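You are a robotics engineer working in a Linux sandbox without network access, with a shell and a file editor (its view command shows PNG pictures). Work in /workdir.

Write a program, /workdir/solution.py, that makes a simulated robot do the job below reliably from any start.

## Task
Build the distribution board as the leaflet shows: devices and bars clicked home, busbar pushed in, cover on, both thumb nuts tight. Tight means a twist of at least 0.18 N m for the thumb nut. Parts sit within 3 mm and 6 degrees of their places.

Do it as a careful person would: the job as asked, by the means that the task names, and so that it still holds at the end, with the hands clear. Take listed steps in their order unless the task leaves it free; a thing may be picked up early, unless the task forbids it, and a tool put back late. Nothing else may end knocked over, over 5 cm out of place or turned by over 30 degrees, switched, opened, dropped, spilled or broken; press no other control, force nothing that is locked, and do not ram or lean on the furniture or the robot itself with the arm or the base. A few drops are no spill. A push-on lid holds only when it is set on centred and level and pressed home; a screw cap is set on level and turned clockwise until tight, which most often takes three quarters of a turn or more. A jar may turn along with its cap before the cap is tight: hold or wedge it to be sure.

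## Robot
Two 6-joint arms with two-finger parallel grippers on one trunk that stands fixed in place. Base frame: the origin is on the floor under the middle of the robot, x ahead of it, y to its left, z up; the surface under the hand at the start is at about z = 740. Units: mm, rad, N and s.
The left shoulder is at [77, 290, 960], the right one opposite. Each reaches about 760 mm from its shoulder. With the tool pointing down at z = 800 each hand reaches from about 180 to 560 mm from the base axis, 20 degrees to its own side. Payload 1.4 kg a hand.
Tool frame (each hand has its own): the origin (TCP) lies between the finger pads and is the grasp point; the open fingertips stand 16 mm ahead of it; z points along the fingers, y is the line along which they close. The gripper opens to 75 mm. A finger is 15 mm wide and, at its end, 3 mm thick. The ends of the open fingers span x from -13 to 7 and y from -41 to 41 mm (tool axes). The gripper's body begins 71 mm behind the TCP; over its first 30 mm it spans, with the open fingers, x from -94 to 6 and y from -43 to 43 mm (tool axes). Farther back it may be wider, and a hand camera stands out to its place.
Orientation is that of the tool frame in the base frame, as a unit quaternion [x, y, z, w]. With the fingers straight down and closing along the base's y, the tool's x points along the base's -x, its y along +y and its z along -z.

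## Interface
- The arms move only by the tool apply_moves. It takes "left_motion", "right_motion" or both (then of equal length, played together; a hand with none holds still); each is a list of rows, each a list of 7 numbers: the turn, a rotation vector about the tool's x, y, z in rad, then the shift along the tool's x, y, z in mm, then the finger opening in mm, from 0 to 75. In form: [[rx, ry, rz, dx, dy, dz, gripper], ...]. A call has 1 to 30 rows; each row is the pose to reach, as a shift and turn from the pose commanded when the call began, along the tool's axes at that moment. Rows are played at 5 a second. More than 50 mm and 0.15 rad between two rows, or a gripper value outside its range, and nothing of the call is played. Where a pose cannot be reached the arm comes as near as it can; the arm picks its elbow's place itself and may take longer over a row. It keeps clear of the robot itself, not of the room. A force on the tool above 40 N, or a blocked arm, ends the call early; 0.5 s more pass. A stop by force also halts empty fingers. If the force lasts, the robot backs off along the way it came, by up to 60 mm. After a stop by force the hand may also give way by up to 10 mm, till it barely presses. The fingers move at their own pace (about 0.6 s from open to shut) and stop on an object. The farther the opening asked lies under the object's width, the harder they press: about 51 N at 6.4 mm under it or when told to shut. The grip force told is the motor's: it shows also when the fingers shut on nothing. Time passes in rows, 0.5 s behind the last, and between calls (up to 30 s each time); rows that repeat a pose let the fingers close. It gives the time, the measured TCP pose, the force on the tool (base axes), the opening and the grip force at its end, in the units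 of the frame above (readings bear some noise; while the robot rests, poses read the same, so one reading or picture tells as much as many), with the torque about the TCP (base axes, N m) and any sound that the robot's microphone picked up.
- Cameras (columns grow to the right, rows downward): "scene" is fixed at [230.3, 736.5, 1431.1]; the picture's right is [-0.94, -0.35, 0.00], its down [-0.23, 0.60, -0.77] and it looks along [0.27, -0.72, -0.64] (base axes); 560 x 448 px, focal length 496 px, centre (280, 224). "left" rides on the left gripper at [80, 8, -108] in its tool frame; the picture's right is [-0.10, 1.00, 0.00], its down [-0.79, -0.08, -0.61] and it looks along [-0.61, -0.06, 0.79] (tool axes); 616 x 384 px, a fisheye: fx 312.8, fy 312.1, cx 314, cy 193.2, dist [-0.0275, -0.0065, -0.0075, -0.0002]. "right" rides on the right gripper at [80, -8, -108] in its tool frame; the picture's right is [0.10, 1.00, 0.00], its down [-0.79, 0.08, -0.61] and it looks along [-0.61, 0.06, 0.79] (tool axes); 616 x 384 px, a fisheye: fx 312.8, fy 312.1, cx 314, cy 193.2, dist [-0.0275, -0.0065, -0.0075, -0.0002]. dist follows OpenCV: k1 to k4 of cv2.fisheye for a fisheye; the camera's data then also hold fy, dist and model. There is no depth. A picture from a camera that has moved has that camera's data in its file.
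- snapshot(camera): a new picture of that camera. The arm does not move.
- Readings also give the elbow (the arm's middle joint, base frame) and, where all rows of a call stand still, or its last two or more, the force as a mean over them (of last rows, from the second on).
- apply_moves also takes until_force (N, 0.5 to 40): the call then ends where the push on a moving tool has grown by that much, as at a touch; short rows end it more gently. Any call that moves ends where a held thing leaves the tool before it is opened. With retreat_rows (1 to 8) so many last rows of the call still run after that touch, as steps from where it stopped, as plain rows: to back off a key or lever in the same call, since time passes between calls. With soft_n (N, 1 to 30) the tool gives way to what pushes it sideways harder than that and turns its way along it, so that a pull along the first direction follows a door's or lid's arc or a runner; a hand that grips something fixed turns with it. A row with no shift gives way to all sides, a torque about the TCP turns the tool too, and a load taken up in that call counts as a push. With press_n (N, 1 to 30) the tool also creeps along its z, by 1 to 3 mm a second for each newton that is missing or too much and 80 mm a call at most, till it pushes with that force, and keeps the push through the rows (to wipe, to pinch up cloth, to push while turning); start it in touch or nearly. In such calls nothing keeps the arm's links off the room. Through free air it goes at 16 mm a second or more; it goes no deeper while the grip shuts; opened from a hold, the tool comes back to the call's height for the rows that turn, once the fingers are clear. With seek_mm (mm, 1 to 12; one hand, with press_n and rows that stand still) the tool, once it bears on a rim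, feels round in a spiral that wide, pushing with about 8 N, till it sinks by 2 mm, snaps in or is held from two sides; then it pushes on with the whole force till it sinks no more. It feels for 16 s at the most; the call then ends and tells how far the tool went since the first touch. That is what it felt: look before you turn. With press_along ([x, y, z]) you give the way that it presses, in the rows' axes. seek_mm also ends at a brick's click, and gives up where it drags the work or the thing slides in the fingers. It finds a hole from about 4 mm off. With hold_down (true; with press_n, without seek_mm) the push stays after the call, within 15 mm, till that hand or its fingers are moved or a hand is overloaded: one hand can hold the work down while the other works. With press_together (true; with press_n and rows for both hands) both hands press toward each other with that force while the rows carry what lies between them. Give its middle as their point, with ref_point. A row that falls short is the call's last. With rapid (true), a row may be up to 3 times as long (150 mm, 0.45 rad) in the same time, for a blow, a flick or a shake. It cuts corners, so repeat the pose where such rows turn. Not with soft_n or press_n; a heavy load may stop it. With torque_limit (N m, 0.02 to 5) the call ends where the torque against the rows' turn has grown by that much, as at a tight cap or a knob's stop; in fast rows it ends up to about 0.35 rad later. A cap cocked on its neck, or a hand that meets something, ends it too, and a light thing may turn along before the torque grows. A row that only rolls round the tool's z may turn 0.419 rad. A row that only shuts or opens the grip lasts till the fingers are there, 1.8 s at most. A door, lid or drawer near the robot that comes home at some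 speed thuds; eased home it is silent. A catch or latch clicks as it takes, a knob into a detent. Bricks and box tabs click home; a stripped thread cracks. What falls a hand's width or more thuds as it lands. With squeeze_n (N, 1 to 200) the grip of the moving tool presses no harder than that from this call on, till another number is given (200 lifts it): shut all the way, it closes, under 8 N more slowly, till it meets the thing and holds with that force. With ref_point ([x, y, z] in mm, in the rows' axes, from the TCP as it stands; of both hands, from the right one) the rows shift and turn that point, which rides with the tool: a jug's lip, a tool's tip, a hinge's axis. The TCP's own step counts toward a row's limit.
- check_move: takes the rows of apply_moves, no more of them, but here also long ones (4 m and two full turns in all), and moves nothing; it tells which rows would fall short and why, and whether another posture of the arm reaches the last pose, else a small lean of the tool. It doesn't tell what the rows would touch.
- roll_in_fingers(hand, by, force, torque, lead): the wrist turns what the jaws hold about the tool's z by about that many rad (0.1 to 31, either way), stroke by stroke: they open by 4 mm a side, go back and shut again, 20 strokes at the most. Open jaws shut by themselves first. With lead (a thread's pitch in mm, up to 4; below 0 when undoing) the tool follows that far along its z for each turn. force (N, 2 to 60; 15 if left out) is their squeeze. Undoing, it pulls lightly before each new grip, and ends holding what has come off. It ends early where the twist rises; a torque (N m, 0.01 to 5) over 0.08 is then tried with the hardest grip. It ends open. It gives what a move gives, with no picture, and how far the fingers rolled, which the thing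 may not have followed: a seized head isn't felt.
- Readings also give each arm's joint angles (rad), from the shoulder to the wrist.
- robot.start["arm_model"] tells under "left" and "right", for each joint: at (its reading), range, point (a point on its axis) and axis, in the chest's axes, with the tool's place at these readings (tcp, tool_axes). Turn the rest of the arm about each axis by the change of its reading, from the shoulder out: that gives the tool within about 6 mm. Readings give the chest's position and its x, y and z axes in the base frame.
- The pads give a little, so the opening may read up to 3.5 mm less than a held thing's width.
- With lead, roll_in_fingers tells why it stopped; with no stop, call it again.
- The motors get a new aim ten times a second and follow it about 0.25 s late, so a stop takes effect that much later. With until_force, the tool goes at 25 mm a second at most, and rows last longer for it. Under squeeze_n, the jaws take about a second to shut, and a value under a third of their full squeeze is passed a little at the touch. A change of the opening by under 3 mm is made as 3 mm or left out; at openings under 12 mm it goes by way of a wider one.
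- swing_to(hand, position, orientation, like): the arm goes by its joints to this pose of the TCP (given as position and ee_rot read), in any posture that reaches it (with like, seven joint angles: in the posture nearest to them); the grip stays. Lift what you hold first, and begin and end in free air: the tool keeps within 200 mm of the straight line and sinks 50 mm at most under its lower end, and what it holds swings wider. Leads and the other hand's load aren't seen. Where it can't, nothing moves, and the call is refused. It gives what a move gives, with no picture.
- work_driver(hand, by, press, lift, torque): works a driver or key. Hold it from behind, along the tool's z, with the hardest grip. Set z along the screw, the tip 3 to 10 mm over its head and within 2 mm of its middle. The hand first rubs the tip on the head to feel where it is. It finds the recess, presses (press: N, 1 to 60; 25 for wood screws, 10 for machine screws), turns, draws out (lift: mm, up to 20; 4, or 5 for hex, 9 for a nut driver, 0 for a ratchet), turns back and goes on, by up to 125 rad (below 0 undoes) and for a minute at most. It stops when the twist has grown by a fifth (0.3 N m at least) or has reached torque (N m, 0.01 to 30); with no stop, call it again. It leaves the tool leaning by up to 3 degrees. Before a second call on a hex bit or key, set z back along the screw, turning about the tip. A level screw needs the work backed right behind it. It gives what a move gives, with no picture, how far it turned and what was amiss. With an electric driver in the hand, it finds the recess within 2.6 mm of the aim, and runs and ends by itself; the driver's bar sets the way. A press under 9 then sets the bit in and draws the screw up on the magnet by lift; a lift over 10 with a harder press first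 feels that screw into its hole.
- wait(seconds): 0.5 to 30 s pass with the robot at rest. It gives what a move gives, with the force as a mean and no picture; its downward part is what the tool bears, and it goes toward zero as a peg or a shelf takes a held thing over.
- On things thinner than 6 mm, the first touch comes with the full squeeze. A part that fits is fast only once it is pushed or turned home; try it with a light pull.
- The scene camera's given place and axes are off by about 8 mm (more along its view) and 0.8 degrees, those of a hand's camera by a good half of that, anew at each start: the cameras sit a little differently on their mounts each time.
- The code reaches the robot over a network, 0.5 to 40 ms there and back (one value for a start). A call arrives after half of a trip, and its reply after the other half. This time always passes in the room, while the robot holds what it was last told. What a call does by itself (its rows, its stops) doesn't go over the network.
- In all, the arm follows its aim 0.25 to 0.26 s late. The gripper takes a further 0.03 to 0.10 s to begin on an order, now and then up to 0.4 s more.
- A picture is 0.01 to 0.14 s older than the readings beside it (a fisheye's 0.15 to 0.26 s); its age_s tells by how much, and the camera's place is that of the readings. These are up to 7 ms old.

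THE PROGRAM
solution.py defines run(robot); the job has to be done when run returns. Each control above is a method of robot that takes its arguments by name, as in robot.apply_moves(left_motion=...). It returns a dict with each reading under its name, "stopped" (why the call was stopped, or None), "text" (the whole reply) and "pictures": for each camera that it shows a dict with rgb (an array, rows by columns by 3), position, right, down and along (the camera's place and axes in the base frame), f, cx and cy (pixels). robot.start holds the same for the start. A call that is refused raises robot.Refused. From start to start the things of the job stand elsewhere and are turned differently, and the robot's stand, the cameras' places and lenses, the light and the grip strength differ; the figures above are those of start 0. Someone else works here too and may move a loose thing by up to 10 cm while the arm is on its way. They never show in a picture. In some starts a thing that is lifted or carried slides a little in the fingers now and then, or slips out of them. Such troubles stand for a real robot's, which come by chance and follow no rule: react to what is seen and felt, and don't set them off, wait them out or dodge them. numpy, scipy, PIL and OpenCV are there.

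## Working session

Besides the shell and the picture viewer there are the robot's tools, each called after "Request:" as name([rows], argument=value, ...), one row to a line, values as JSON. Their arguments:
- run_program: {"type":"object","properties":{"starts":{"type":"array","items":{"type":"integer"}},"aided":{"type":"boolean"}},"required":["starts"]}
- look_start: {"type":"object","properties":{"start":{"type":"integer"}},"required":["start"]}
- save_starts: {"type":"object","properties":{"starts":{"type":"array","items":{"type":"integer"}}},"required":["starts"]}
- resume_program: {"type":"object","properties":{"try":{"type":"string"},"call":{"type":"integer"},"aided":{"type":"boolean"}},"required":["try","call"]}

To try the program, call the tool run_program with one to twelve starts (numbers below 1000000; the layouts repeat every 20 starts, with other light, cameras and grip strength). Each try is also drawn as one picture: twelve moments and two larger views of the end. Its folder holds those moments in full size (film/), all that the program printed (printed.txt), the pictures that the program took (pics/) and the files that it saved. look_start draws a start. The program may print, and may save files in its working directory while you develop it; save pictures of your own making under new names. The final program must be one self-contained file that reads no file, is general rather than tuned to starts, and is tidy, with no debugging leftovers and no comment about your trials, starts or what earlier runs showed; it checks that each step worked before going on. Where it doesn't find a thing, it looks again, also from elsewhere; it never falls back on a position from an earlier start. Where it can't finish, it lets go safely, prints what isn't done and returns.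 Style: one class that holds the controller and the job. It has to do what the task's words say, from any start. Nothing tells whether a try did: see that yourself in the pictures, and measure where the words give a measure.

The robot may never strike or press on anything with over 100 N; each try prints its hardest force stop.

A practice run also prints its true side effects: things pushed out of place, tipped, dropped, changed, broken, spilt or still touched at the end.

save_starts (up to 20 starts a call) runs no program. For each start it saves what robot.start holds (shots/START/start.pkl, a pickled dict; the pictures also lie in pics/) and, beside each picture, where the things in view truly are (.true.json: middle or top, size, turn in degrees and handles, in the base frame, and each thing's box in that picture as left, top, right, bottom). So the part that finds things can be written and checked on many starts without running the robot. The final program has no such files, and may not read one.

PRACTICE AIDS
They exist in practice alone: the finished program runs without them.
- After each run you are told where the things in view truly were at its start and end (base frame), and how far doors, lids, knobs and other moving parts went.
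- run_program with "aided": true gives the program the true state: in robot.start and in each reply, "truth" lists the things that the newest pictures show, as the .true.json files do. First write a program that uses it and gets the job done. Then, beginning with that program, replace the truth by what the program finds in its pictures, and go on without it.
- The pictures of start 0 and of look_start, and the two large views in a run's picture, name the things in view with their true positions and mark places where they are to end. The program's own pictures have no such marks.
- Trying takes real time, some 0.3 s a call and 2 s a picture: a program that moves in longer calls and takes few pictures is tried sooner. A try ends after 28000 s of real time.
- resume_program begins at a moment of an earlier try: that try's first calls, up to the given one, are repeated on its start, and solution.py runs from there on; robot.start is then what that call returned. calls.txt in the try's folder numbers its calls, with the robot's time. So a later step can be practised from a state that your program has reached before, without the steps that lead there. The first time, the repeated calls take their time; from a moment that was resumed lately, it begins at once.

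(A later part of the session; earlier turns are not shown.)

Request:
run_program(starts=[234,236,222,229], aided=true)

```text
start 234: the program ran to its end; ended at 2506 s after 1903 calls; force stops 0; side effects: none; picture: runs/033_start234/film.png
truly, at the start (base frame, mm): comb busbar middle [668.0, 24.0, 747.0], turned 93.0 degrees; board cover middle [456.0, -391.0, 751.0], turned 6.0 degrees; main switch middle [649.0, 227.0, 758.0], turned 17.0 degrees; earth leakage breaker middle [465.0, 508.0, 758.0], turned 62.0 degrees; circuit breaker middle [660.0, 337.0, 777.0], turned -89.0 degrees; circuit breaker middle [512.0, 229.0, 777.0], turned -68.0 degrees; circuit breaker middle [330.0, 249.0, 777.0], turned -106.0 degrees; circuit breaker middle [552.0, 401.0, 777.0], turned -124.0 degrees; circuit breaker middle [464.0, 308.0, 777.0], turned -86.0 degrees; circuit breaker middle [542.0, 347.0, 777.0], turned -89.0 degrees; arrester socket middle [304.0, -7.0, 749.0], turned -88.0 degrees; end stop middle [387.0, -84.0, 745.0], turned -177.0 degrees; arrester cartridge middle [460.0, -254.0, 747.0], turned 131.0 degrees; neutral bar middle [317.0, -156.0, 747.0], turned 29.0 degrees; earth bar middle [385.0, 76.0, 747.0], turned 85.0 degrees; thumb nut middle [276.0, -96.0, 746.0], turned -130.0 degrees
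truly, at the end (base frame, mm): comb busbar middle [405.0, 8.0, 759.0], turned -90.0 degrees; board cover middle [456.0, -391.0, 751.0], turned 6.0 degrees; main switch middle [495.0, 106.0, 788.0], turned -90.0 degrees; earth leakage breaker middle [495.0, 70.0, 788.0], turned -90.0 degrees; circuit breaker middle [495.0, 43.0, 788.0], turned -90.0 degrees; circuit breaker middle [495.0, -11.0, 788.0], turned -90.0 degrees; circuit breaker middle [495.0, -47.0, 788.0], turned -90.0 degrees; circuit breaker middle [495.0, 25.0, 788.0], turned -90.0 degrees; circuit breaker middle [495.0, -29.0, 788.0], turned -90.0 degrees; circuit breaker middle [495.0, 7.0, 788.0], turned -90.0 degrees; arrester socket middle [495.0, -65.0, 782.0], turned -90.0 degrees; end stop middle [495.0, -79.0, 768.0], turned 89.0 degrees; arrester cartridge middle [495.0, -65.0, 814.0], turned -90.0 degrees; earth bar middle [559.0, -35.0, 759.0], turned -90.0 degrees; thumb nut middle [276.0, -96.0, 746.0], turned -130.0 degrees; thumb nut middle [617.0, -86.0, 746.0], turned -6.0 degrees
Not done: busbar
Not done: cover
Not done: thumb nut
Not done: thumb nut

start 236: the program ran to its end; ended at 2098 s after 1384 calls; force stops 0; side effects: none; picture: runs/033_start236/film.png
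truly, at the start (base frame, mm): comb busbar middle [639.0, -4.0, 747.0], turned 95.0 degrees; board cover middle [676.0, -373.0, 751.0], turned 179.0 degrees; main switch middle [482.0, 407.0, 758.0], turned 59.0 degrees; earth leakage breaker middle [739.0, 217.0, 758.0], turned -2.0 degrees; circuit breaker middle [652.0, 315.0, 777.0], turned -70.0 degrees; circuit breaker middle [608.0, 182.0, 777.0], turned -109.0 degrees; circuit breaker middle [540.0, 231.0, 777.0], turned -93.0 degrees; circuit breaker middle [391.0, 233.0, 777.0], turned -97.0 degrees; circuit breaker middle [388.0, 301.0, 777.0], turned -73.0 degrees; circuit breaker middle [508.0, 291.0, 777.0], turned -80.0 degrees; arrester socket middle [596.0, -229.0, 749.0], turned -5.0 degrees; end stop middle [219.0, -119.0, 745.0], turned 112.0 degrees; arrester cartridge middle [369.0, -55.0, 747.0], turned -174.0 degrees; neutral bar middle [349.0, -322.0, 747.0], turned 139.0 degrees; earth bar middle [377.0, 9.0, 747.0], turned 98.0 degrees; thumb nut middle [486.0, -352.0, 746.0], turned 120.0 degrees
truly, at the end (base frame, mm): comb busbar middle [279.0, 19.0, 747.0], turned 180.0 degrees; board cover middle [638.0, -440.0, 751.0], turned 177.0 degrees; main switch middle [495.0, 56.0, 788.0], turned -90.0 degrees; earth leakage breaker middle [495.0, 20.0, 788.0], turned -90.0 degrees; circuit breaker middle [495.0, -7.0, 788.0], turned -90.0 degrees; circuit breaker middle [380.0, -277.0, 777.0], turned -141.0 degrees; circuit breaker middle [190.0, -192.0, 749.0], turned 117.0 degrees; circuit breaker middle [495.0, -25.0, 788.0], turned -90.0 degrees; circuit breaker middle [388.0, 301.0, 777.0], turned -73.0 degrees; circuit breaker middle [508.0, 291.0, 777.0], turned -80.0 degrees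; arrester socket middle [596.0, -229.0, 749.0], turned -5.0 degrees; end stop middle [193.0, -110.0, 745.0], turned 75.0 degrees; arrester cartridge middle [368.0, -43.0, 747.0], turned -151.0 degrees; neutral bar middle [559.0, 25.0, 759.0], turned -90.0 degrees; earth bar middle [559.0, -85.0, 759.0], turned -90.0 degrees; thumb nut middle [486.0, -352.0, 746.0], turned 120.0 degrees
Not done: green breaker
Not done: blue breaker
Not done: black breaker
Not done: green breaker
Not done: arrester socket
Not done: end stop
Not done: arrester cartridge
Not done: busbar
Not done: cover
Not done: thumb nut
Not done: thumb nut

start 222: the program ran to its end; ended at 1197 s after 842 calls; force stops 0; side effects: none; picture: runs/033_start222/film.png
truly, at the start (base frame, mm): comb busbar middle [640.0, -85.0, 747.0], turned -75.0 degrees; board cover middle [512.0, -382.0, 751.0], turned -176.0 degrees; main switch middle [432.0, 163.0, 758.0], turned 87.0 degrees; earth leakage breaker middle [655.0, 171.0, 758.0], turned -87.0 degrees; circuit breaker middle [454.0, 374.0, 777.0], turned -75.0 degrees; circuit breaker middle [561.0, 171.0, 777.0], turned -100.0 degrees; circuit breaker middle [476.0, 236.0, 777.0], turned -91.0 degrees; circuit breaker middle [408.0, 320.0, 777.0], turned -89.0 degrees; circuit breaker middle [448.0, 277.0, 777.0], turned -82.0 degrees; circuit breaker middle [542.0, 289.0, 777.0], turned -120.0 degrees; arrester socket middle [303.0, -28.0, 749.0], turned 45.0 degrees; end stop middle [390.0, -43.0, 745.0], turned 179.0 degrees; arrester cartridge middle [523.0, -269.0, 747.0], turned 41.0 degrees; neutral bar middle [705.0, -264.0, 747.0], turned -26.0 degrees; earth bar middle [226.0, 147.0, 747.0], turned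 -132.0 degrees; thumb nut middle [625.0, -195.0, 746.0], turned 43.0 degrees
truly, at the end (base frame, mm): comb busbar middle [290.0, 282.0, 747.0], turned 12.0 degrees; board cover middle [512.0, -382.0, 751.0], turned -176.0 degrees; main switch middle [495.0, 56.0, 788.0], turned -90.0 degrees; earth leakage breaker middle [495.0, 20.0, 788.0], turned -90.0 degrees; circuit breaker middle [547.0, 75.0, 783.0], turned 3.0 degrees; circuit breaker middle [561.0, 171.0, 777.0], turned -100.0 degrees; circuit breaker middle [476.0, 236.0, 777.0], turned -91.0 degrees; circuit breaker middle [408.0, 320.0, 777.0], turned -89.0 degrees; circuit breaker middle [448.0, 277.0, 777.0], turned -82.0 degrees; circuit breaker middle [540.0, 289.0, 777.0], turned -121.0 degrees; arrester socket middle [303.0, -28.0, 749.0], turned 45.0 degrees; end stop middle [390.0, -43.0, 745.0], turned 179.0 degrees; arrester cartridge middle [523.0, -269.0, 747.0], turned 41.0 degrees; neutral bar middle [559.0, 25.0, 759.0], turned 90.0 degrees; earth bar middle [559.0, -85.0, 759.0], turned -90.0 degrees; thumb nut middle [625.0, -195.0, 746.0], turned 43.0 degrees
Not done: yellow breaker
Not done: blue breaker
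Not done: green breaker
Not done: blue breaker
Not done: black breaker
Not done: green breaker
Not done: arrester socket
Not done: end stop
Not done: arrester cartridge
Not done: busbar
Not done: cover
Not done: thumb nut
Not done: thumb nut

start 229: the program crashed; ended at 4206 s after 2463 calls; force stops 0; side effects: none; picture: runs/033_start229/film.png
truly, at the start (base frame, mm): comb busbar middle [625.0, -40.0, 747.0], turned 96.0 degrees; board cover middle [506.0, -412.0, 751.0], turned 8.0 degrees; main switch middle [361.0, 163.0, 777.0], turned -81.0 degrees; earth leakage breaker middle [575.0, 216.0, 777.0], turned -85.0 degrees; circuit breaker middle [568.0, 328.0, 777.0], turned -82.0 degrees; circuit breaker middle [569.0, 165.0, 777.0], turned -84.0 degrees; circuit breaker middle [407.0, 215.0, 777.0], turned -84.0 degrees; circuit breaker middle [451.0, 376.0, 777.0], turned -63.0 degrees; circuit breaker middle [385.0, 314.0, 777.0], turned -81.0 degrees; circuit breaker middle [532.0, 281.0, 777.0], turned -95.0 degrees; arrester socket middle [324.0, 37.0, 749.0], turned 24.0 degrees; end stop middle [554.0, -232.0, 745.0], turned -98.0 degrees; arrester cartridge middle [737.0, -284.0, 747.0], turned 35.0 degrees; neutral bar middle [511.0, -294.0, 747.0], turned -172.0 degrees; earth bar middle [653.0, 310.0, 747.0], turned 13.0 degrees; thumb nut middle [315.0, -131.0, 746.0], turned -113.0 degrees
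truly, at the end (base frame, mm): comb busbar middle [603.0, -179.0, 749.0], turned -149.0 degrees; board cover middle [506.0, -412.0, 751.0], turned 8.0 degrees; main switch middle [495.0, 56.0, 788.0], turned -90.0 degrees; earth leakage breaker middle [495.0, 20.0, 788.0], turned -90.0 degrees; circuit breaker middle [495.0, -7.0, 788.0], turned -90.0 degrees; circuit breaker middle [495.0, -25.0, 788.0], turned -90.0 degrees; circuit breaker middle [407.0, 215.0, 777.0], turned -84.0 degrees; circuit breaker middle [651.0, 121.0, 776.0], turned -93.0 degrees; circuit breaker middle [385.0, 314.0, 777.0], turned -81.0 degrees; circuit breaker middle [495.0, -46.0, 788.0], turned -91.0 degrees; arrester socket middle [307.0, 37.0, 749.0], turned 24.0 degrees; end stop middle [554.0, -232.0, 745.0], turned -78.0 degrees; arrester cartridge middle [737.0, -284.0, 747.0], turned 35.0 degrees; neutral bar middle [559.0, 25.0, 759.0], turned 90.0 degrees; earth bar middle [559.0, -85.0, 759.0], turned 90.0 degrees; thumb nut middle [315.0, -131.0, 746.0], turned -113.0 degrees
n_module_as_main
  File "<frozen runpy>", line 88, in _run_code
  File "solution.py", line 2225, in run
    BoardBuilder(robot).work()
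    ~~~~~~~~~~~~~~~~~~~~~~~~^^
  File "solution.py", line 2212, in work
    self.build()
    ~~~~~~~~~~^^
  File "solution.py", line 2203, in build
    elif not self.advance(part):
             ~~~~~~~~~~~~^^^^^^
  File "solution.py", line 2162, in advance
    if not (move.taking < 10 and np.isfinite(move.cost)) and self.drag(part):
                                                             ~~~~~~~~~^^^^^^
  File "solution.py", line 1925, in drag
    if not self.travel(arm, self.posture(arm, shift(z=30) @ slide.tool @ shift(z=-20)), 0):
           ~~~~~~~~~~~^^^^^^^^^^^^^^^^^^^^^^^^^^^^^^^^^^^^^^^^^^^^^^^^^^^^^^^^^^^^^^^^^^^^
  File "solution.py", line 2275, in _tr
    try: return _travel(self,arm,goal,opening)
                ~~~~~~~^^^^^^^^^^^^^^^^^^^^^^^
  File "solution.py", line 1400, in travel
    if arm.parked and not all(other.parked or self.park(other) for other in self.arms):
                          ~~~^^^^^^^^^^^^^^^^^^^^^^^^^^^^^^^^^^^^^^^^^^^^^^^^^^^^^^^^^
  File "solution.py", line 1400, in <genexpr>
    if arm.parked and not all(other.parked or self.park(other) for other in self.arms):
                                              ~~~~~~~~~^^^^^^^
  File "solution.py", line 1440, in park
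    arm.parked = arm.parked or any(self.travel(arm, rest) for _ in range(3))
                               ~~~^^^^^^^^^^^^^^^^^^^^^^^^^^^^^^^^^^^^^^^^^^
  File "solution.py", line 1440, in <genexpr>
    arm.parked = arm.parked or any(self.travel(arm, rest) for _ in range(3))
                                   ~~~~~~~~~~~^^^^^^^^^^^
  File "solution.py", line 2275, in _tr
    try: return _travel(self,arm,goal,opening)
                ~~~~~~~^^^^^^^^^^^^^^^^^^^^^^^
  File "solution.py", line 1414, in travel
    arrived = self.play(arm, path, np.where(np.arange(len(path)) > risen, opening, arm.opening))
  File "solution.py", line 2289, in _pl
    return _play(self,arm,path,openings,**o)
  File "solution.py", line 1299, in play
    self.log_move(arm, rows, options)  # dev
    ~~~~~~~~~~~~~^^^^^^^^^^^^^^^^^^^^
  File "solution.py", line 2241, in _log_move
    if self.reading['clock']>LIMIT: raise RuntimeError('time limit')
                                    ^^^^^^^^^^^^^^^^^^^^^^^^^^^^^^^^
RuntimeError: time limit
```

```bash
cd /workdir; cat > dev/ev.sh <<'E'
#!/bin/bash
# ev.sh run [from] [to] : events only
awk -v a=${2:-0} -v b=${3:-99999} '$1>=a && $1<=b' /workdir/runs/$1/log.txt | grep -E "PLAN|LOST|NONE|pop|EARLY|WONT|FOUND|HUNT|DRAG|DROP|GONE|BLOCKED|Error|force on|SHOVE|CHECK " | awk '!($2=="FOUND" && $1<150)' | sed -E 's/ real [0-9]+ cpu [0-9]+//; s/np.float64//g; s/(\.[0-9])[0-9]+/\1/g; s/\.0?([] ])/\1/g; s/ +/ /g; s/\[ /[/g; s/ \]/]/g; s/; the commanded.*//; s/earth leakage breaker/RCD/; s/ breaker//; s/arrester //; s/ skew 0//; s/ rows \[[^]]*\]//; s/ w [0-9.]+ g [0-9.]+//; s/\[\(.*\)\]//; s/right/R/; s/left/L/' | cut -c1-110
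E
sh dev/ev.sh 033_start222; sh dev/ev.sh 033_start234 | grep -v "seat$" | head -80
```

```text
163.9 FOUND socket [298.4 -27.3 748.8] [1 0 0] 0.6 1.0
163.9 FOUND green [470.4 238.8 777.5] [0 0 1] 0.6 0.8
163.9 FOUND green [536.5 292 777.5] [0 0 1] 0.6 0.7
163.9 FOUND busbar [636.7 -84.2 747] [0 0 1] 0.6 0.9
163.9 FOUND yellow [447.1 377 777.5] [0 0 1] 0.5 0.6
163.9 FOUND black [442.1 280.3 777.5] [0 0 1] 0.5 0.8
163.9 FOUND blue [557.1 174 777.5] [0 0 1] 0.6 0.8
163.9 FOUND blue [401.4 321.7 777.5] [0 0 1] 0.6 0.7
163.9 FOUND end stop [385.5 -42.5 744.9] [1 0 0] 0.4 0.6
168.1 FOUND cartridge [520.7 -268.8 746.3] [1 0 0] 0.6 0.5
168.1 FOUND earth bar [218.7 147.7 747] [0 1 0] 0.5 0.4
168.1 FOUND thumb nut [447.6 -223.9 746.2] [0 0 1] 0.5 0.6
168.1 FOUND neutral bar [705.6 -265.2 747] [0 1 0] 0.6 0.3
168.1 FOUND thumb nut [623.1 -194.4 746.2] [0 0 1] 0.5 0.4
168.1 EARLY busbar
168.1 PLAN busbar R 12.5 w 16 lean 30 30 at [637 -84 747] [281.3 263.7 740]
183.3 DROP busbar [-59 54 139]
186.4 LOST busbar 0 16
202.4 FOUND busbar [600.9 -8.9 747] [0 0 1] 0.7 0.8
202.4 EARLY busbar
202.4 PLAN busbar R 11.7 w 16 lean 40 40 at [601 -9 747] [281.3 263.7 740]
245 PLAN neutral bar R 29.2 w 21.5 lean 45 45 at [706 -265 747] [446.9 -271.7 747]
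271.4 PLAN neutral bar R 18.3 w 56 lean 50 40 at [442 -280 747] [340 -120 740]
299.9 PLAN neutral bar L 2.6 w 14 lean 20 20 at [340 -122 751] seat
362.6 PLAN earth bar L 25.6 w 56 lean 20 20 at [219 148 747] [303.6 330.1 747]
385.7 PLAN earth bar R 18 w 56 lean 50 40 at [300 322 747] [280 -360 740]
417 PLAN earth bar R 2.4 w 14 lean 25 25 at [279 -364 751] seat
428.3 DROP earth bar [125 36 131]
432.4 LOST earth bar 0 14.0
449.6 FOUND earth bar [473.2 -223.7 747] [0 1 0] 0.4 0.2
449.6 PLAN earth bar R 18 w 56 lean 50 40 at [473 -224 747] [280 -360 740]
483.2 PLAN earth bar R 2.4 w 14 lean 25 25 at [281 -360 751] seat
531.3 PLAN main switch L 8.2 w 44.6 lean 30 60 at [426 164 758] [300 440 740]
540 REPLAN
563.1 FOUND main switch [336.4 178.5 757.7] [1 0 0] 0.8 1.0
563.1 PLAN main switch L 7.7 w 44.6 lean 35 55 at [336 179 758] [300 440 740]
581.3 DROP main switch [-316 -151 146]
585 LOST main switch 0 44.6
603.3 GONE busbar [278.3 260.2 747]
620.1 FOUND main switch [360.2 256 757.7] [1 0 0] 0.7 0.9
620.1 FOUND busbar [283 284.7 747] [0 0 1] 0.6 0.9
620.1 PLAN main switch L 9.5 w 44.6 lean 25 25 at [360 256 758] [313.4 -103 757.7]
647.4 PLAN main switch R 2.5 w 44.6 lean 40 50 at [320 -140 758] seat
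689.2 PLAN RCD L 19.8 w 46 lean 30 30 at [651 174 758] [366.5 536.9 757.7]
710.4 DROP RCD [-397 68 126]
713.9 LOST RCD 0 46.0
722.2 FOUND RCD [666.9 202.6 757.7] [-1 0 0] 0.6 0.7
722.2 PLAN RCD L 10.2 w 44.6 lean 30 60 skew 12 at [667 203 758] [300 440 740]
739.8 LOST RCD 47.4 44.6
746.7 FOUND RCD [669.4 204.5 757.7] [-1 0 0] 0.6 1.0
746.7 PLAN RCD L 10.7 w 44.6 lean 45 45 skew -12 at [669 205 758] [300 440 740]
777.5 PLAN RCD L 1.1 w 44.6 lean 20 20 at [301 440 778] seat
815.4 PLAN yellow L 1.7 w 44.6 lean 25 25 at [447 377 778] seat
825.8 DROP yellow [-9 -3 157]
830.8 LOST yellow 0 44.6
902.5 HUNT yellow [484.6 -13.8 874.4]  False
961.6 HUNT yellow [484.6 -13.8 874.4]  False
1012.1 HUNT yellow [484.6 -13.8 874.4]  False
1064 HUNT yellow [484.6 -13.8 874.4]  False
1115.9 HUNT yellow [484.6 -13.8 874.4]  False
1176.6 HUNT yellow [484.6 -13.8 874.4]  False
175.4 FOUND socket [304.2 -4.2 748.8] [1 0 0] 0.6 1.1
175.4 FOUND busbar [669.1 25.3 747] [0 0 1] 0.6 0.9
175.4 FOUND black [465.4 312.2 777.5] [0 0 1] 0.6 0.9
175.4 FOUND green [544 350.5 777.5] [0 0 1] 0.6 0.7
175.4 FOUND yellow [664.1 339.5 777.5] [0 0 1] 0.5 0.7
175.4 FOUND green [330.9 253.8 777.5] [0 0 1] 0.6 0.6
175.4 FOUND blue [555.1 404.4 777.5] [0 0 1] 0.5 0.7
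175.4 FOUND blue [513.8 232.1 777.5] [0 0 1] 0.6 0.7
175.4 FOUND end stop [387 -82.2 744.9] [1 0 0] 0.5 0.6
175.4 FOUND earth bar [385.6 78.7 747] [0 1 0] 0.6 0.4
175.4 FOUND cartridge [460.2 -253.7 746.3] [1 0 0] 0.7 0.5
175.4 FOUND neutral bar [316.4 -154.3 747] [0 1 0] 0.5 0.4
175.4 FOUND thumb nut [617.9 -84.9 746.2] [0 0 1] 0.5 0.7
175.4 FOUND thumb nut [275.4 -93.7 746.2] [0 0 1] 0.5 0.6
175.4 EARLY busbar
175.4 DRAG busbar L [669.1 25.3 747] [-50 86.6 0] [0.5 -0.1 -0.8]
213.7 FOUND busbar [602 151.8 747] [0 0 1] 0.7 0.9
213.7 EARLY busbar
213.7 PLAN busbar L 13.8 w 16 lean 25 25 skew -12 at [602 152 747] [278.6 143.7 740]
241.5 DROP busbar [-110 90 116]
244.3 LOST busbar 0 16
316.6 FOUND busbar [608.4 148.2 747] [0 0 1] 0.6 0.9
316.6 PLAN neutral bar R 25.3 w 56 lean 5 5 at [316 -154 747] [326.9 -208.2 747]
349.9 PLAN neutral bar L 17.9 w 56 lean 50 40 at [322 -200 747] [280 380 740]
432.8 PLAN earth bar L 25.3 w 56 lean 0 0 at [386 79 747] [360 170.7 747]
444.7 DROP earth bar [-125 -138 48]
448.8 LOST earth bar 0 56.0
467.1 FOUND earth bar [357.4 134 747] [0 1 0] 0.6 0.4
467.1 PLAN earth bar L 26 w 21.5 lean 0 0 at [357 134 747] [360 170.7 747]
494.4 PLAN earth bar R 18 w 56 lean 50 40 at [359 160 747] [280 -280 740]
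507.1 REPLAN
507.1 PLAN earth bar L 25.5 w 56 lean 15 15 at [357 157 747] [346.9 88.2 747]
532.6 PLAN earth bar R 18 w 56 lean 50 40 at [338 80 747] [280 -280 740]
682.4 PLAN main switch L 12.6 w 44.6 lean 35 35 at [651 230 758] [313.4 -183 757.7]
691.2 REPLAN
691.2 PLAN blue L 8 w 17.6 lean 15 15 at [514 232 778] [380 400 740]
709.7 PLAN main switch L 17.4 w 44.6 lean 35 35 skew -24 at [658 244 758] [313.4 -183 757.7]
716.6 BLOCKED PICK
717.7 PLAN main switch L 22.4 w 44.6 lean 35 35 skew -24 at [657 242 758] [313.4 -183 757.7]
722.6 BLOCKED PICK
723.7 PLAN main switch L 26.6 w 44.6 lean 35 35 at [655 244 758] [313.4 -183 757.7]
763.3 DROP main switch [102 -26 129]
769.2 LOST main switch 0 44.6
838 HUNT main switch [461.4 -66.3 851.8]  True
838 FOUND main switch [446.2 -83.2 770.1] [0.9 0 0] 0.7 0.3
838 PLAN main switch L 8.2 w 44.6 lean 37.3 50 at [446 -83 770] [280 340 740]
927.9 PLAN RCD L 14.4 w 44.6 lean 10 10 at [468 514 758] [261.2 172.4 757.7]
952.5 PLAN RCD R 7.7 w 44.6 lean 40 50 at [279 140 758] [280 140 740]
1027.8 PLAN yellow L 8.1 w 17.6 lean 30 30 at [664 340 778] [360 500 740]
1044.2 DROP yellow [-369 69 129]
1047.3 LOST yellow 0 17.6
1057 FOUND yellow [643.5 381.1 777.5] [0 0 1] 0.5 0.7
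1057 PLAN yellow L 8 w 17.6 lean 35 35 at [644 381 778] [360 500 740]
1122.8 PLAN blue L 8.1 w 17.6 lean 25 25 at [555 404 778] [480 420 740]
1159.5 DROP blue [-155 -2 348]
1164.2 LOST blue 0 44.6
1179.3 FOUND blue [545.9 214.8 777.5] [0 0 1] 0.5 0.7
1273.1 DROP blue [-94 -43 349]
1278.2 LOST blue 0 44.6
1293.6 FOUND blue [543.9 243.6 748.8] [-1 0 0] 0.6 0.9
1293.6 PLAN blue L 9.2 w 44.6 lean 35 55 at [544 244 749] [360 340 740]
1377 DROP black [-299 45 297]
1380.3 LOST black 0 44.6
1389.1 FOUND black [637.3 298.8 748.8] [-1 0 0] 0.6 1.0
1389.1 PLAN black L 17.5 w 46 lean 40 40 at [637 299 749] [453.4 496.9 748.8]
1418.4 PLAN black L 8.7 w 44.6 lean 30 60 at [459 459 749] [320 -220 740]
1523.9 PLAN socket L 9.9 w 44 lean 40 50 at [304 -4 749] [300 40 740]
1607.5 REPLAN
1628.1 DROP end stop [86 -90 111]
1631.8 LOST end stop 0 52.0
1652 FOUND end stop [360.8 -35 744.9] [1 0 0] 0.5 0.6
1652 PLAN end stop R 14.4 w 52 lean 5 5 at [361 -35 745] [362.9 -296.7 744.9]
1700.8 BLOCKED PICK
1741.2 PLAN cartridge R 12.2 w 32 lean 0 0 at [460 -254 746] [337.2 -24.1 746.3]
1755.3 DROP cartridge [61 -155 31]
1758.6 LOST cartridge 0 32.0
1790.1 FOUND cartridge [379.8 -94.6 746.3] [1 0 0] 0.7 0.5
1829.7 PLAN busbar L 12 w 16 lean 30 30 at [608 148 747] [298.6 43.7 740]
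1874.6 DROP busbar [10 -97 98]
1880.1 LOST busbar 0 16
```

```bash
cd /workdir && wc -l src/*.py dev/*.py dev/*.sh && ls
```

```text
   181 src/a_geom.py
   141 src/b_models.py
   245 src/c_vision.py
   233 src/d_arm.py
   291 src/e_detect.py
    98 src/f_hunt.py
   300 src/m_job.py
    98 src/n_find.py
   179 src/o_plan.py
   282 src/p_handle.py
    84 src/q_nuts.py
    71 src/r_job.py
     3 src/z_run.py
    33 dev/base0.py
    89 dev/base1.py
    21 dev/boards.py
    15 dev/build.py
    32 dev/cam.py
    19 dev/dettest.py
    21 dev/dettest2.py
    34 dev/dlib.py
    21 dev/drops.py
    26 dev/e1.py
    11 dev/e10.py
    19 dev/e11.py
     6 dev/e12.py
    25 dev/e2.py
    33 dev/e3.py
    61 dev/e4.py
    18 dev/e5.py
    29 dev/e6.py
     8 dev/e7.py
     6 dev/e8.py
     9 dev/e9.py
    12 dev/fb2.py
    40 dev/fb3.py
    22 dev/fb4.py
    54 dev/fingfit.py
    57 dev/fingfit2.py
    23 dev/fitboard.py
    41 dev/hooks.py
    54 dev/kfit.py
     6 dev/kfit2.py
    41 dev/kfit3.py
    27 dev/kin.py
    13 dev/leaf.py
    27 dev/lensfit.py
   135 dev/lib.py
    11 dev/mont.py
    48 dev/parts0.py
    36 dev/parts1.py
    37 dev/plantest.py
    19 dev/resid.py
     4 dev/t1.py
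    12 dev/t2.py
    11 dev/truthpose.py
    18 dev/why.py
     1 dev/dt.sh
     3 dev/ev.sh
     3 dev/lg.sh
     1 dev/pt.sh
     2 dev/raw.sh
  3500 total
dev
pics
runs
shots
solution.py
src
start0
tmp
```

```bash
cd /workdir && cat src/a_geom.py src/b_models.py
```

```text
import functools
import itertools
from types import SimpleNamespace as Record

import cv2
import numpy as np
from scipy import ndimage
from scipy.spatial.transform import Rotation

# ---------------------------------------------------------------- poses (4 x 4, mm)

X, Y, Z = np.eye(3)


def turn(axis, degrees):
    """Pose that turns about an axis through the origin."""
    return twist(np.r_[0, 0, 0, np.radians(degrees) * np.asarray(axis, float)])


def shift(x=0.0, y=0.0, z=0.0):
    pose = np.eye(4)
    pose[:3, 3] = x, y, z
    return pose


def twist(step):
    """Pose from a shift followed by a rotation vector."""
    pose = shift(*step[:3])
    pose[:3, :3] = cv2.Rodrigues(np.array(step[3:], float))[0]
    return pose


def untwist(pose):
    return np.concatenate([pose[..., :3, 3], Rotation.from_matrix(pose[..., :3, :3]).as_rotvec()], -1)


def frame(axes, origin):
    pose = shift(*origin)
    pose[:3, :3] = Rotation.from_matrix(axes).as_matrix()
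    return pose


def inverse(pose):
    return np.linalg.inv(pose)


def carry(pose, points):
    return np.asarray(points, float) @ pose[:3, :3].T + pose[:3, 3]


def apart(one, other):
    """Distance in mm and angle in degrees between two poses."""
    cosine = (np.trace(one[:3, :3].T @ other[:3, :3]) - 1) / 2
    return np.linalg.norm(one[:3, 3] - other[:3, 3]), np.degrees(np.arccos(np.clip(cosine, -1, 1)))


def dot(one, other):
    return (one * other).sum(-1)


def unit(vectors):
    return vectors / (np.linalg.norm(vectors, axis=-1, keepdims=True) + 1e-12)


# ---------------------------------------------------------------- fisheye lens


def lens_of(picture):
    return Record(focal=np.array([picture["f"], picture["fy"]]), centre=np.array([picture["cx"], picture["cy"]]),
                  dist=np.array(picture["dist"]), size=picture["rgb"].shape[1::-1])


def bend(lens, angle):
    square = angle * angle
    k = lens.dist
    return 1 + square * (k[0] + square * (k[1] + square * (k[2] + square * k[3])))


def project(lens, points):
    """Pixels of points that are given in the camera's frame."""
    radius = np.hypot(points[..., 0], points[..., 1]) + 1e-9
    angle = np.minimum(np.arctan2(radius, points[..., 2]), 1.35)
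    return points[..., :2] * (angle * bend(lens, angle) / radius)[..., None] * lens.focal + lens.centre - 0.5


def rays(lens, pixels):
    """Directions in the camera's frame of pixels."""
    flat = (np.asarray(pixels, float) + 0.5 - lens.centre) / lens.focal
    radius = np.linalg.norm(flat, axis=-1) + 1e-9
    angle = radius
    for _ in range(6):
        angle = np.minimum(radius / bend(lens, angle), 1.35)
    return np.concatenate([flat * (np.sin(angle) / radius)[..., None], np.cos(angle)[..., None]], -1)


# ---------------------------------------------------------------- shapes made of painted boxes


def box(paint, x, y, z, pose=None):
    """A box from its ranges; a single number stands for a range around zero."""
    ranges = np.array([r if np.iterable(r) else (-r, r) for r in (x, y, z)], float)
    middle = (np.eye(4) if pose is None else pose) @ shift(*ranges.mean(1))
    return [(paint, middle, np.abs(ranges[:, 1] - ranges[:, 0]) / 2)]


def prism(paint, sides, radius, z, pose=None):
    """A regular prism along z with the given corner radius, as crossed boxes."""
    pose = np.eye(4) if pose is None else pose
    half = np.pi / sides
    return [piece for k in range(sides // 2) for piece in
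            box(paint, radius * np.cos(half), radius * np.sin(half), z, pose @ turn(Z, 360 * k / sides))]


def shape(pieces, spacing=2.0):
    """Collects boxes and samples the creases and paint borders of their union."""
    form = Record(paint=np.array([PAINTS.index(p[0]) for p in pieces]), half=np.array([p[2] for p in pieces]),
                  centre=np.array([p[1][:3, 3] for p in pieces]), axes=np.array([p[1][:3, :3] for p in pieces]))
    samples = []
    for index, (_, pose, half) in enumerate(pieces):
        for along, one, other in itertools.product(range(3), (-1, 1), (-1, 1)):
            if half[along] < 0.6:
                continue
            count = max(1, int(2 * half[along] / spacing))
            a, b = (along + 1) % 3, (along + 2) % 3
            corner = pose[:3, 3] + one * half[a] * pose[:3, a] + other * half[b] * pose[:3, b]
            for step in ((np.arange(count) + 0.5) / count * 2 - 1) * half[along]:
                samples.append([corner + step * pose[:3, along], pose[:3, along], one * pose[:3, a],
                                other * pose[:3, b], [index, a * 2 + (one > 0), b * 2 + (other > 0)]])
    samples = np.array(samples)
    point, _, a, b = samples[:, :4].transpose(1, 0, 2)
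    inner, side_a, side_b, outer = (paint_at(form, point + 0.02 * (i * a + j * b))
                                    for i, j in ((-1, -1), (1, -1), (-1, 1), (1, 1)))
    flat = (outer < 0) & (((side_a == inner) & (side_b < 0)) | ((side_b == inner) & (side_a < 0)))
    buried = (side_a >= 0) & (side_b >= 0) & (outer >= 0)
    samples = samples[~flat & ~buried]
    _, first = np.unique(np.round(samples[:, 0] / 0.7), axis=0, return_index=True)
    form.points, form.tangents, form.source = samples[first, 0], samples[first, 1], samples[first, 4].astype(int)
    corners = np.array(list(itertools.product((-1, 1), repeat=3)))
    form.corners = (np.einsum("bij,bkj->bki", form.axes, corners * form.half[:, None]) + form.centre[:, None])
    form.low, form.high = form.corners.min((0, 1)), form.corners.max((0, 1))
    form.solid = form.half.min(1) > 0.3
    return form


def joined(items):
    """One shape from several (shape, pose) pairs."""
    firsts = np.cumsum([0] + [len(form.half) for form, _ in items])
    parts = [dict(paint=form.paint, half=form.half, solid=form.solid, centre=carry(pose, form.centre),
                  axes=pose[:3, :3] @ form.axes, points=carry(pose, form.points), tangents=form.tangents @ pose[:3, :3].T,
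                  source=form.source + (first, 0, 0)) for (form, pose), first in zip(items, firsts)]
    whole = Record(**{key: np.concatenate([part[key] for part in parts]) for key in parts[0]})
    whole.low, whole.high = whole.points.min(0), whole.points.max(0)
    return whole


def gaps(form, points):
    """Signed distances of points (rows) to each box (columns)."""
    local = np.abs(points @ form.axes.T - (form.centre[:, None] @ form.axes).T) - form.half.T[:, None]
    return np.sqrt((np.maximum(local, 0) ** 2).sum(0)) + np.minimum(local.max(0), 0)


def paint_at(form, points):
    inside = gaps(form, points) < 0
    last = inside.shape[1] - 1 - inside[:, ::-1].argmax(1)
    return np.where(inside.any(1), form.paint[last], -1)


def cast(form, pose, directions):
    """Range, paint and normal where rays from the origin first meet a shape at a pose."""
    axes = (pose[:3, :3] @ form.axes).astype(np.float32)
    start = -np.einsum("bi,bij->jb", carry(pose, form.centre), axes).astype(np.float32)[:, None]
    slope = directions.astype(np.float32) @ axes.transpose(2, 1, 0)
    slope[np.abs(slope) < 1e-7] = 1e-7
    middle, reach = -start / slope, form.half.T.astype(np.float32)[:, None] / np.abs(slope)
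    entry = middle - reach
    near = entry.max(0)
    near[(near > (middle + reach).min(0)) | (near < 0)] = np.inf
    rows, hit = np.arange(len(directions)), near.argmin(1)
    face = entry[:, rows, hit].argmax(0)
    normal = -np.sign(slope[face, rows, hit])[:, None] * axes[hit, :, face]
    return near[rows, hit], form.paint[hit], normal
# ---------------------------------------------------------------- the board and its parts
# Board frame: x along the rail to the right, y away from the robot, z up from the plate. Parts have the same axes.

COLOURS = {
    "table": (185, 135, 90), "plate": (170, 173, 172), "steel": (190, 190, 190), "slate": (75, 75, 76),
    "grey": (135, 135, 136), "black": (48, 47, 46), "white": (225, 220, 208), "red": (190, 42, 38),
    "blue": (48, 85, 175), "green": (45, 135, 60), "yellow": (215, 175, 40), "orange": (235, 120, 35),
    "brown": (120, 68, 42), "brass": (195, 150, 60), "copper": (190, 105, 55),
}
PAINTS = list(COLOURS)
TABLE_TOP = 740.0
PLATE = 8.0


def rim(paint, x, y, z, wall):
    """Four walls around an opening, from their outer ranges."""
    return (box(paint, x, (y[0], y[0] + wall), z) + box(paint, x, (y[1] - wall, y[1]), z)
            + box(paint, (x[0], x[0] + wall), y, z) + box(paint, (x[1] - wall, x[1]), y, z))


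def board_pieces():
    pieces = box("plate", 150, 85, (-PLATE, 0)) + box("steel", (-104.5, 118), 17.3, (0, 7))
    pieces += box("slate", (-114, -104.5), 25.5, (0, 35))
    for x in range(-90, 100, 25):
        pieces += box("slate", (x - 7, x + 7), 3, (6.9, 7.1))
    for x in (-29, 55):
        pieces += box("slate", (x - 6, x + 6), (-78, -40), (0, 20))
    for side in (-1, 1):
        pieces += rim("black", sorted((24 * side, 86.5 * side)), (53.8, 74.2), (0, 3.5), 2.8)
        pieces += prism("steel", 6, 7.5, (0, 49), shift(133 * side) @ turn(Z, 30))
        pieces += box("steel", 2.4, 2.4, (49, 65), shift(133 * side))
    return pieces


BOARD = shape(board_pieces())
TABLE = shape(box("table", (100, 1000), 900, (TABLE_TOP - 50, TABLE_TOP)), spacing=500)
CLUTTER = shape(box("table", (100, 1000), 900, (0, TABLE_TOP + 80)), spacing=500)  # where parts not yet found may be
LEAFLET_STAND = shape(box("white", (0, 150), 212, (0, 330), turn(Y, 25.7)), spacing=500)
TRUNK = shape(box("grey", (-200, 172), 440, (0, 862)) + box("grey", (-4, 124), (236, 364), (0, 1030))
              + box("grey", (-4, 124), (-364, -236), (0, 1030)), spacing=500)


def rail_body(paint, half_width, half_length=38, height=46):
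    """A housing with the notch that takes the rail."""
    return (box(paint, half_width, half_length, (5, height)) + box(paint, half_width, (-half_length, -18), (0, 5))
            + box(paint, half_width, (18, half_length), (0, 5)))


def device_pieces(half_width, nose, lever):
    half_lever = half_width - 3.4
    return (rail_body("white", half_width) + box(nose, half_width - 0.3, 22.3, (46, 68))
            + box("black", half_lever - 0.6, (-15, 1), (67.9, 68.2)) + box(lever, half_lever, (-15.6, -9.3), (68, 75))
            + box("white", half_width - 1.2, (10.5, 19.8), (67.9, 68.2)))


def hold(axis, width, x=(0,), y=(0,), z=(0,)):
    """A way to take a part: the line along which the fingers close, the width there, and places for the pads."""
    return axis, width, list(itertools.product(x, y, z))


def entry(depth, button=None, way=-Z, aside=(0, 0, 0), lead=8):
    """How a part goes into its seat: the way, how far before the seat it engages, the side that is free,
    and how much earlier it has to be in line. A part that has to click has a spot that a fingertip may press."""
    return Record(depth=depth, button=button, way=way, aside=np.array(aside, float), lead=depth + lead)


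def rail_entry(button):
    return entry(5, button, aside=(1, 0.25, 0), lead=18)


def kind(name, pieces, fitting, holds, stances, twins=1, mark=None):
    """A sort of part. Stances are the ways it can rest on the table, and twins is its symmetry about z."""
    form = shape(pieces)
    return Record(name=name, grips=None, form=form, entry=fitting, holds=holds, mark=mark, middle=(form.low + form.high) / 2,
                  stances=[shift(z=-carry(stance, form.corners)[..., 2].min()) @ stance for stance in stances],
                  twins=[turn(Z, 360 * k / twins) for k in range(twins)])


def housing_holds(half_width):
    return [hold(X, 2 * half_width, y=(-24, 0, 24), z=(34,)), hold(Z, 46, np.array([-4, 0, 4]) * (half_width // 8), (-33, 33), (23,))]


def device(name, half_width, nose, lever, extra=()):
    holds = [hold(Y, 44.6, x=np.arange(-6.0, 6.1, 3) * (half_width // 8), z=(59.5, 62)), hold(X, 2 * half_width, z=(56,))]
    return kind(name, device_pieces(half_width, nose, lever) + list(extra), rail_entry((-3 * (half_width > 9), 10, 68)),
                holds + housing_holds(half_width), [UPRIGHT, *ON_SIDE, *ON_END], mark=CLIP)


def breaker(colour):
    return device(colour + " breaker", 8.8, colour, "grey" if colour == "black" else "black")


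def terminal_bar(name, colour):
    return kind(name, box(colour, 28, 7, (0, 15.5)) + box("brass", 25, 3.4, (15.5, 21.5)), entry(3.5, (0, 0, 22.5)),
                [hold(X, 56, y=(-5, -2.5, 0, 2.5, 5), z=(8, 12, 16)), hold(Z, 21.5, (-12, 0, 12), (-5, -3, 3, 5), (10.7,)),
                 hold(Y, 14, z=(11, 15))], [UPRIGHT, turn(X, 90)], twins=2)


UPRIGHT, UPSIDE_DOWN = np.eye(4), turn(X, 180)
ON_SIDE, ON_END = [turn(Y, -90), turn(Y, 90)], [turn(X, 90), turn(X, -90)]
# Small yellow or green marks tell which way round a part lies: their poses, and the turns that keep the part's outline.
CLIP = Record(pose=shift(0, -39.6, 1.5) @ turn(X, 90), flips=[UPRIGHT, turn(Z, 180)])
STRIPE = Record(pose=shift(60, -50, 2.5), flips=CLIP.flips)
WINDOW = Record(pose=shift(z=32) @ turn(Z, 90), flips=[shift(z=16) @ turn(X, 90 * k) @ shift(z=-16) for k in range(4)])

MAIN_SWITCH = device("main switch", 17.7, "red", "red")
LEAKAGE_BREAKER = device("earth leakage breaker", 17.7, "white", "blue", box("orange", (5, 14), (3, 9), (68, 70.3)))
YELLOW, BLUE, GREEN, BLACK = (breaker(colour) for colour in ("yellow", "blue", "green", "black"))
NEUTRAL_BAR, EARTH_BAR = terminal_bar("neutral bar", "blue"), terminal_bar("earth bar", "green")
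SOCKET = kind("arrester socket", rail_body("white", 8.8)
              + [piece for side in (-1, 1) for piece in box("grey", 8.8, sorted((17.8 * side, 22 * side)), (46, 62))
                 + box("grey", sorted((7 * side, 8.8 * side)), 17.8, (46, 54.5))],
              rail_entry((0, 0, 46)), [hold(Y, 44, x=(-6, -3, 0, 3, 6), z=(57, 59))] + housing_holds(8.8),
              [UPRIGHT, *ON_SIDE, *ON_END, UPSIDE_DOWN], mark=CLIP)
END_STOP = kind("end stop", rail_body("brown", 4.9, 26, 34), rail_entry((0.5, 0, 34)),
                [hold(Y, 52, x=(-8, -5, -2, 0, 2, 5, 8), z=(17, 25)), hold(Z, 29, (5, 7), z=(19.5,)), hold(X, 9.8, z=(22,))],
                [UPRIGHT, ON_SIDE[0], UPSIDE_DOWN], twins=2)
CARTRIDGE = kind("arrester cartridge", box("orange", 6.3, 17, (0, 32)) + box("green", 3.5, 7, (31.9, 32.2)), entry(16, (0, 0, 32)),
                 [hold(Y, 34, x=(-6, -3, 0, 3, 6), z=(16, 26, 29)), hold(Z, 32, x=(-5, -3, 3, 5), z=(16,)), hold(X, 12.6, z=(20, 24))],
                 [UPRIGHT, ON_SIDE[0], *ON_END, UPSIDE_DOWN], twins=2, mark=WINDOW)
BUSBAR = kind("busbar", box("grey", 63, 5, (0, 14)) + box("grey", 8, (-24, -5), (0, 14))
              + [piece for x in range(-54, 55, 18) for piece in box("copper", (x - 3, x + 3), (5, 16), (6, 8))],
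              entry(11, way=Y, aside=Z), [hold(X, 16, y=(-16, -19), z=(9, 11, 13)), hold(Y, 29, y=(-9.5,), z=(17,))], [UPRIGHT])
COVER = kind("cover", [piece for side in (-1, 1) for piece in box("white", 147, sorted((23.5 * side, 58 * side)), (0, 2.5))
                       + box("white", sorted((105 * side, 147 * side)), 23.5, (0, 2.5))
                       + box("slate", 23, sorted((42.5 * side, 53.5 * side)), (2.5, 22.5))
                       + box("yellow", sorted((28 * side, 143 * side)), (-55, -45), (2.4, 2.6))],
             entry(31), [hold(Y, 11, y=(-48, 48), z=(14,)), hold(X, 46, y=(-48, 48), z=(14,))], [UPRIGHT], mark=STRIPE)
STUD_TOP = 13.5  # how far a stud stands out of the cover
NUT = kind("thumb nut", prism("black", 12, 13.1, (1.5, 12.5)) + prism("brass", 6, 6, (0, 1.5)), entry(STUD_TOP),
           [hold(turn(Z, angle)[:3, 1], 25.3, z=(9.5, 11.5) if angle % 90 else (3, 6, 9.5, 11.5)) for angle in range(0, 180, 30)],
           [UPRIGHT, UPSIDE_DOWN, ON_END[0]], twins=12)

# The leaflet's steps: each part with its seat on the board.
RAIL_LEVEL = 2.0
LEAFLET = [(NEUTRAL_BAR, shift(-55.2, 64)), (EARTH_BAR, shift(55.2, 64)),
           (MAIN_SWITCH, shift(-86.5, 0, RAIL_LEVEL)), (LEAKAGE_BREAKER, shift(-50.5, 0, RAIL_LEVEL)),
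           *((sort, shift(-23.5 + 18 * k, 0, RAIL_LEVEL)) for k, sort in enumerate((YELLOW, BLUE, GREEN, BLUE, BLACK, GREEN))),
           (SOCKET, shift(84.5, 0, RAIL_LEVEL)), (END_STOP, shift(98.5, 0, RAIL_LEVEL)),
           (CARTRIDGE, shift(84.5, 0, RAIL_LEVEL + 46)), (BUSBAR, shift(12.5, -43, 20)), (COVER, shift(z=49)),
           (NUT, shift(-133, 0, 51.5)), (NUT, shift(133, 0, 51.5))]
```

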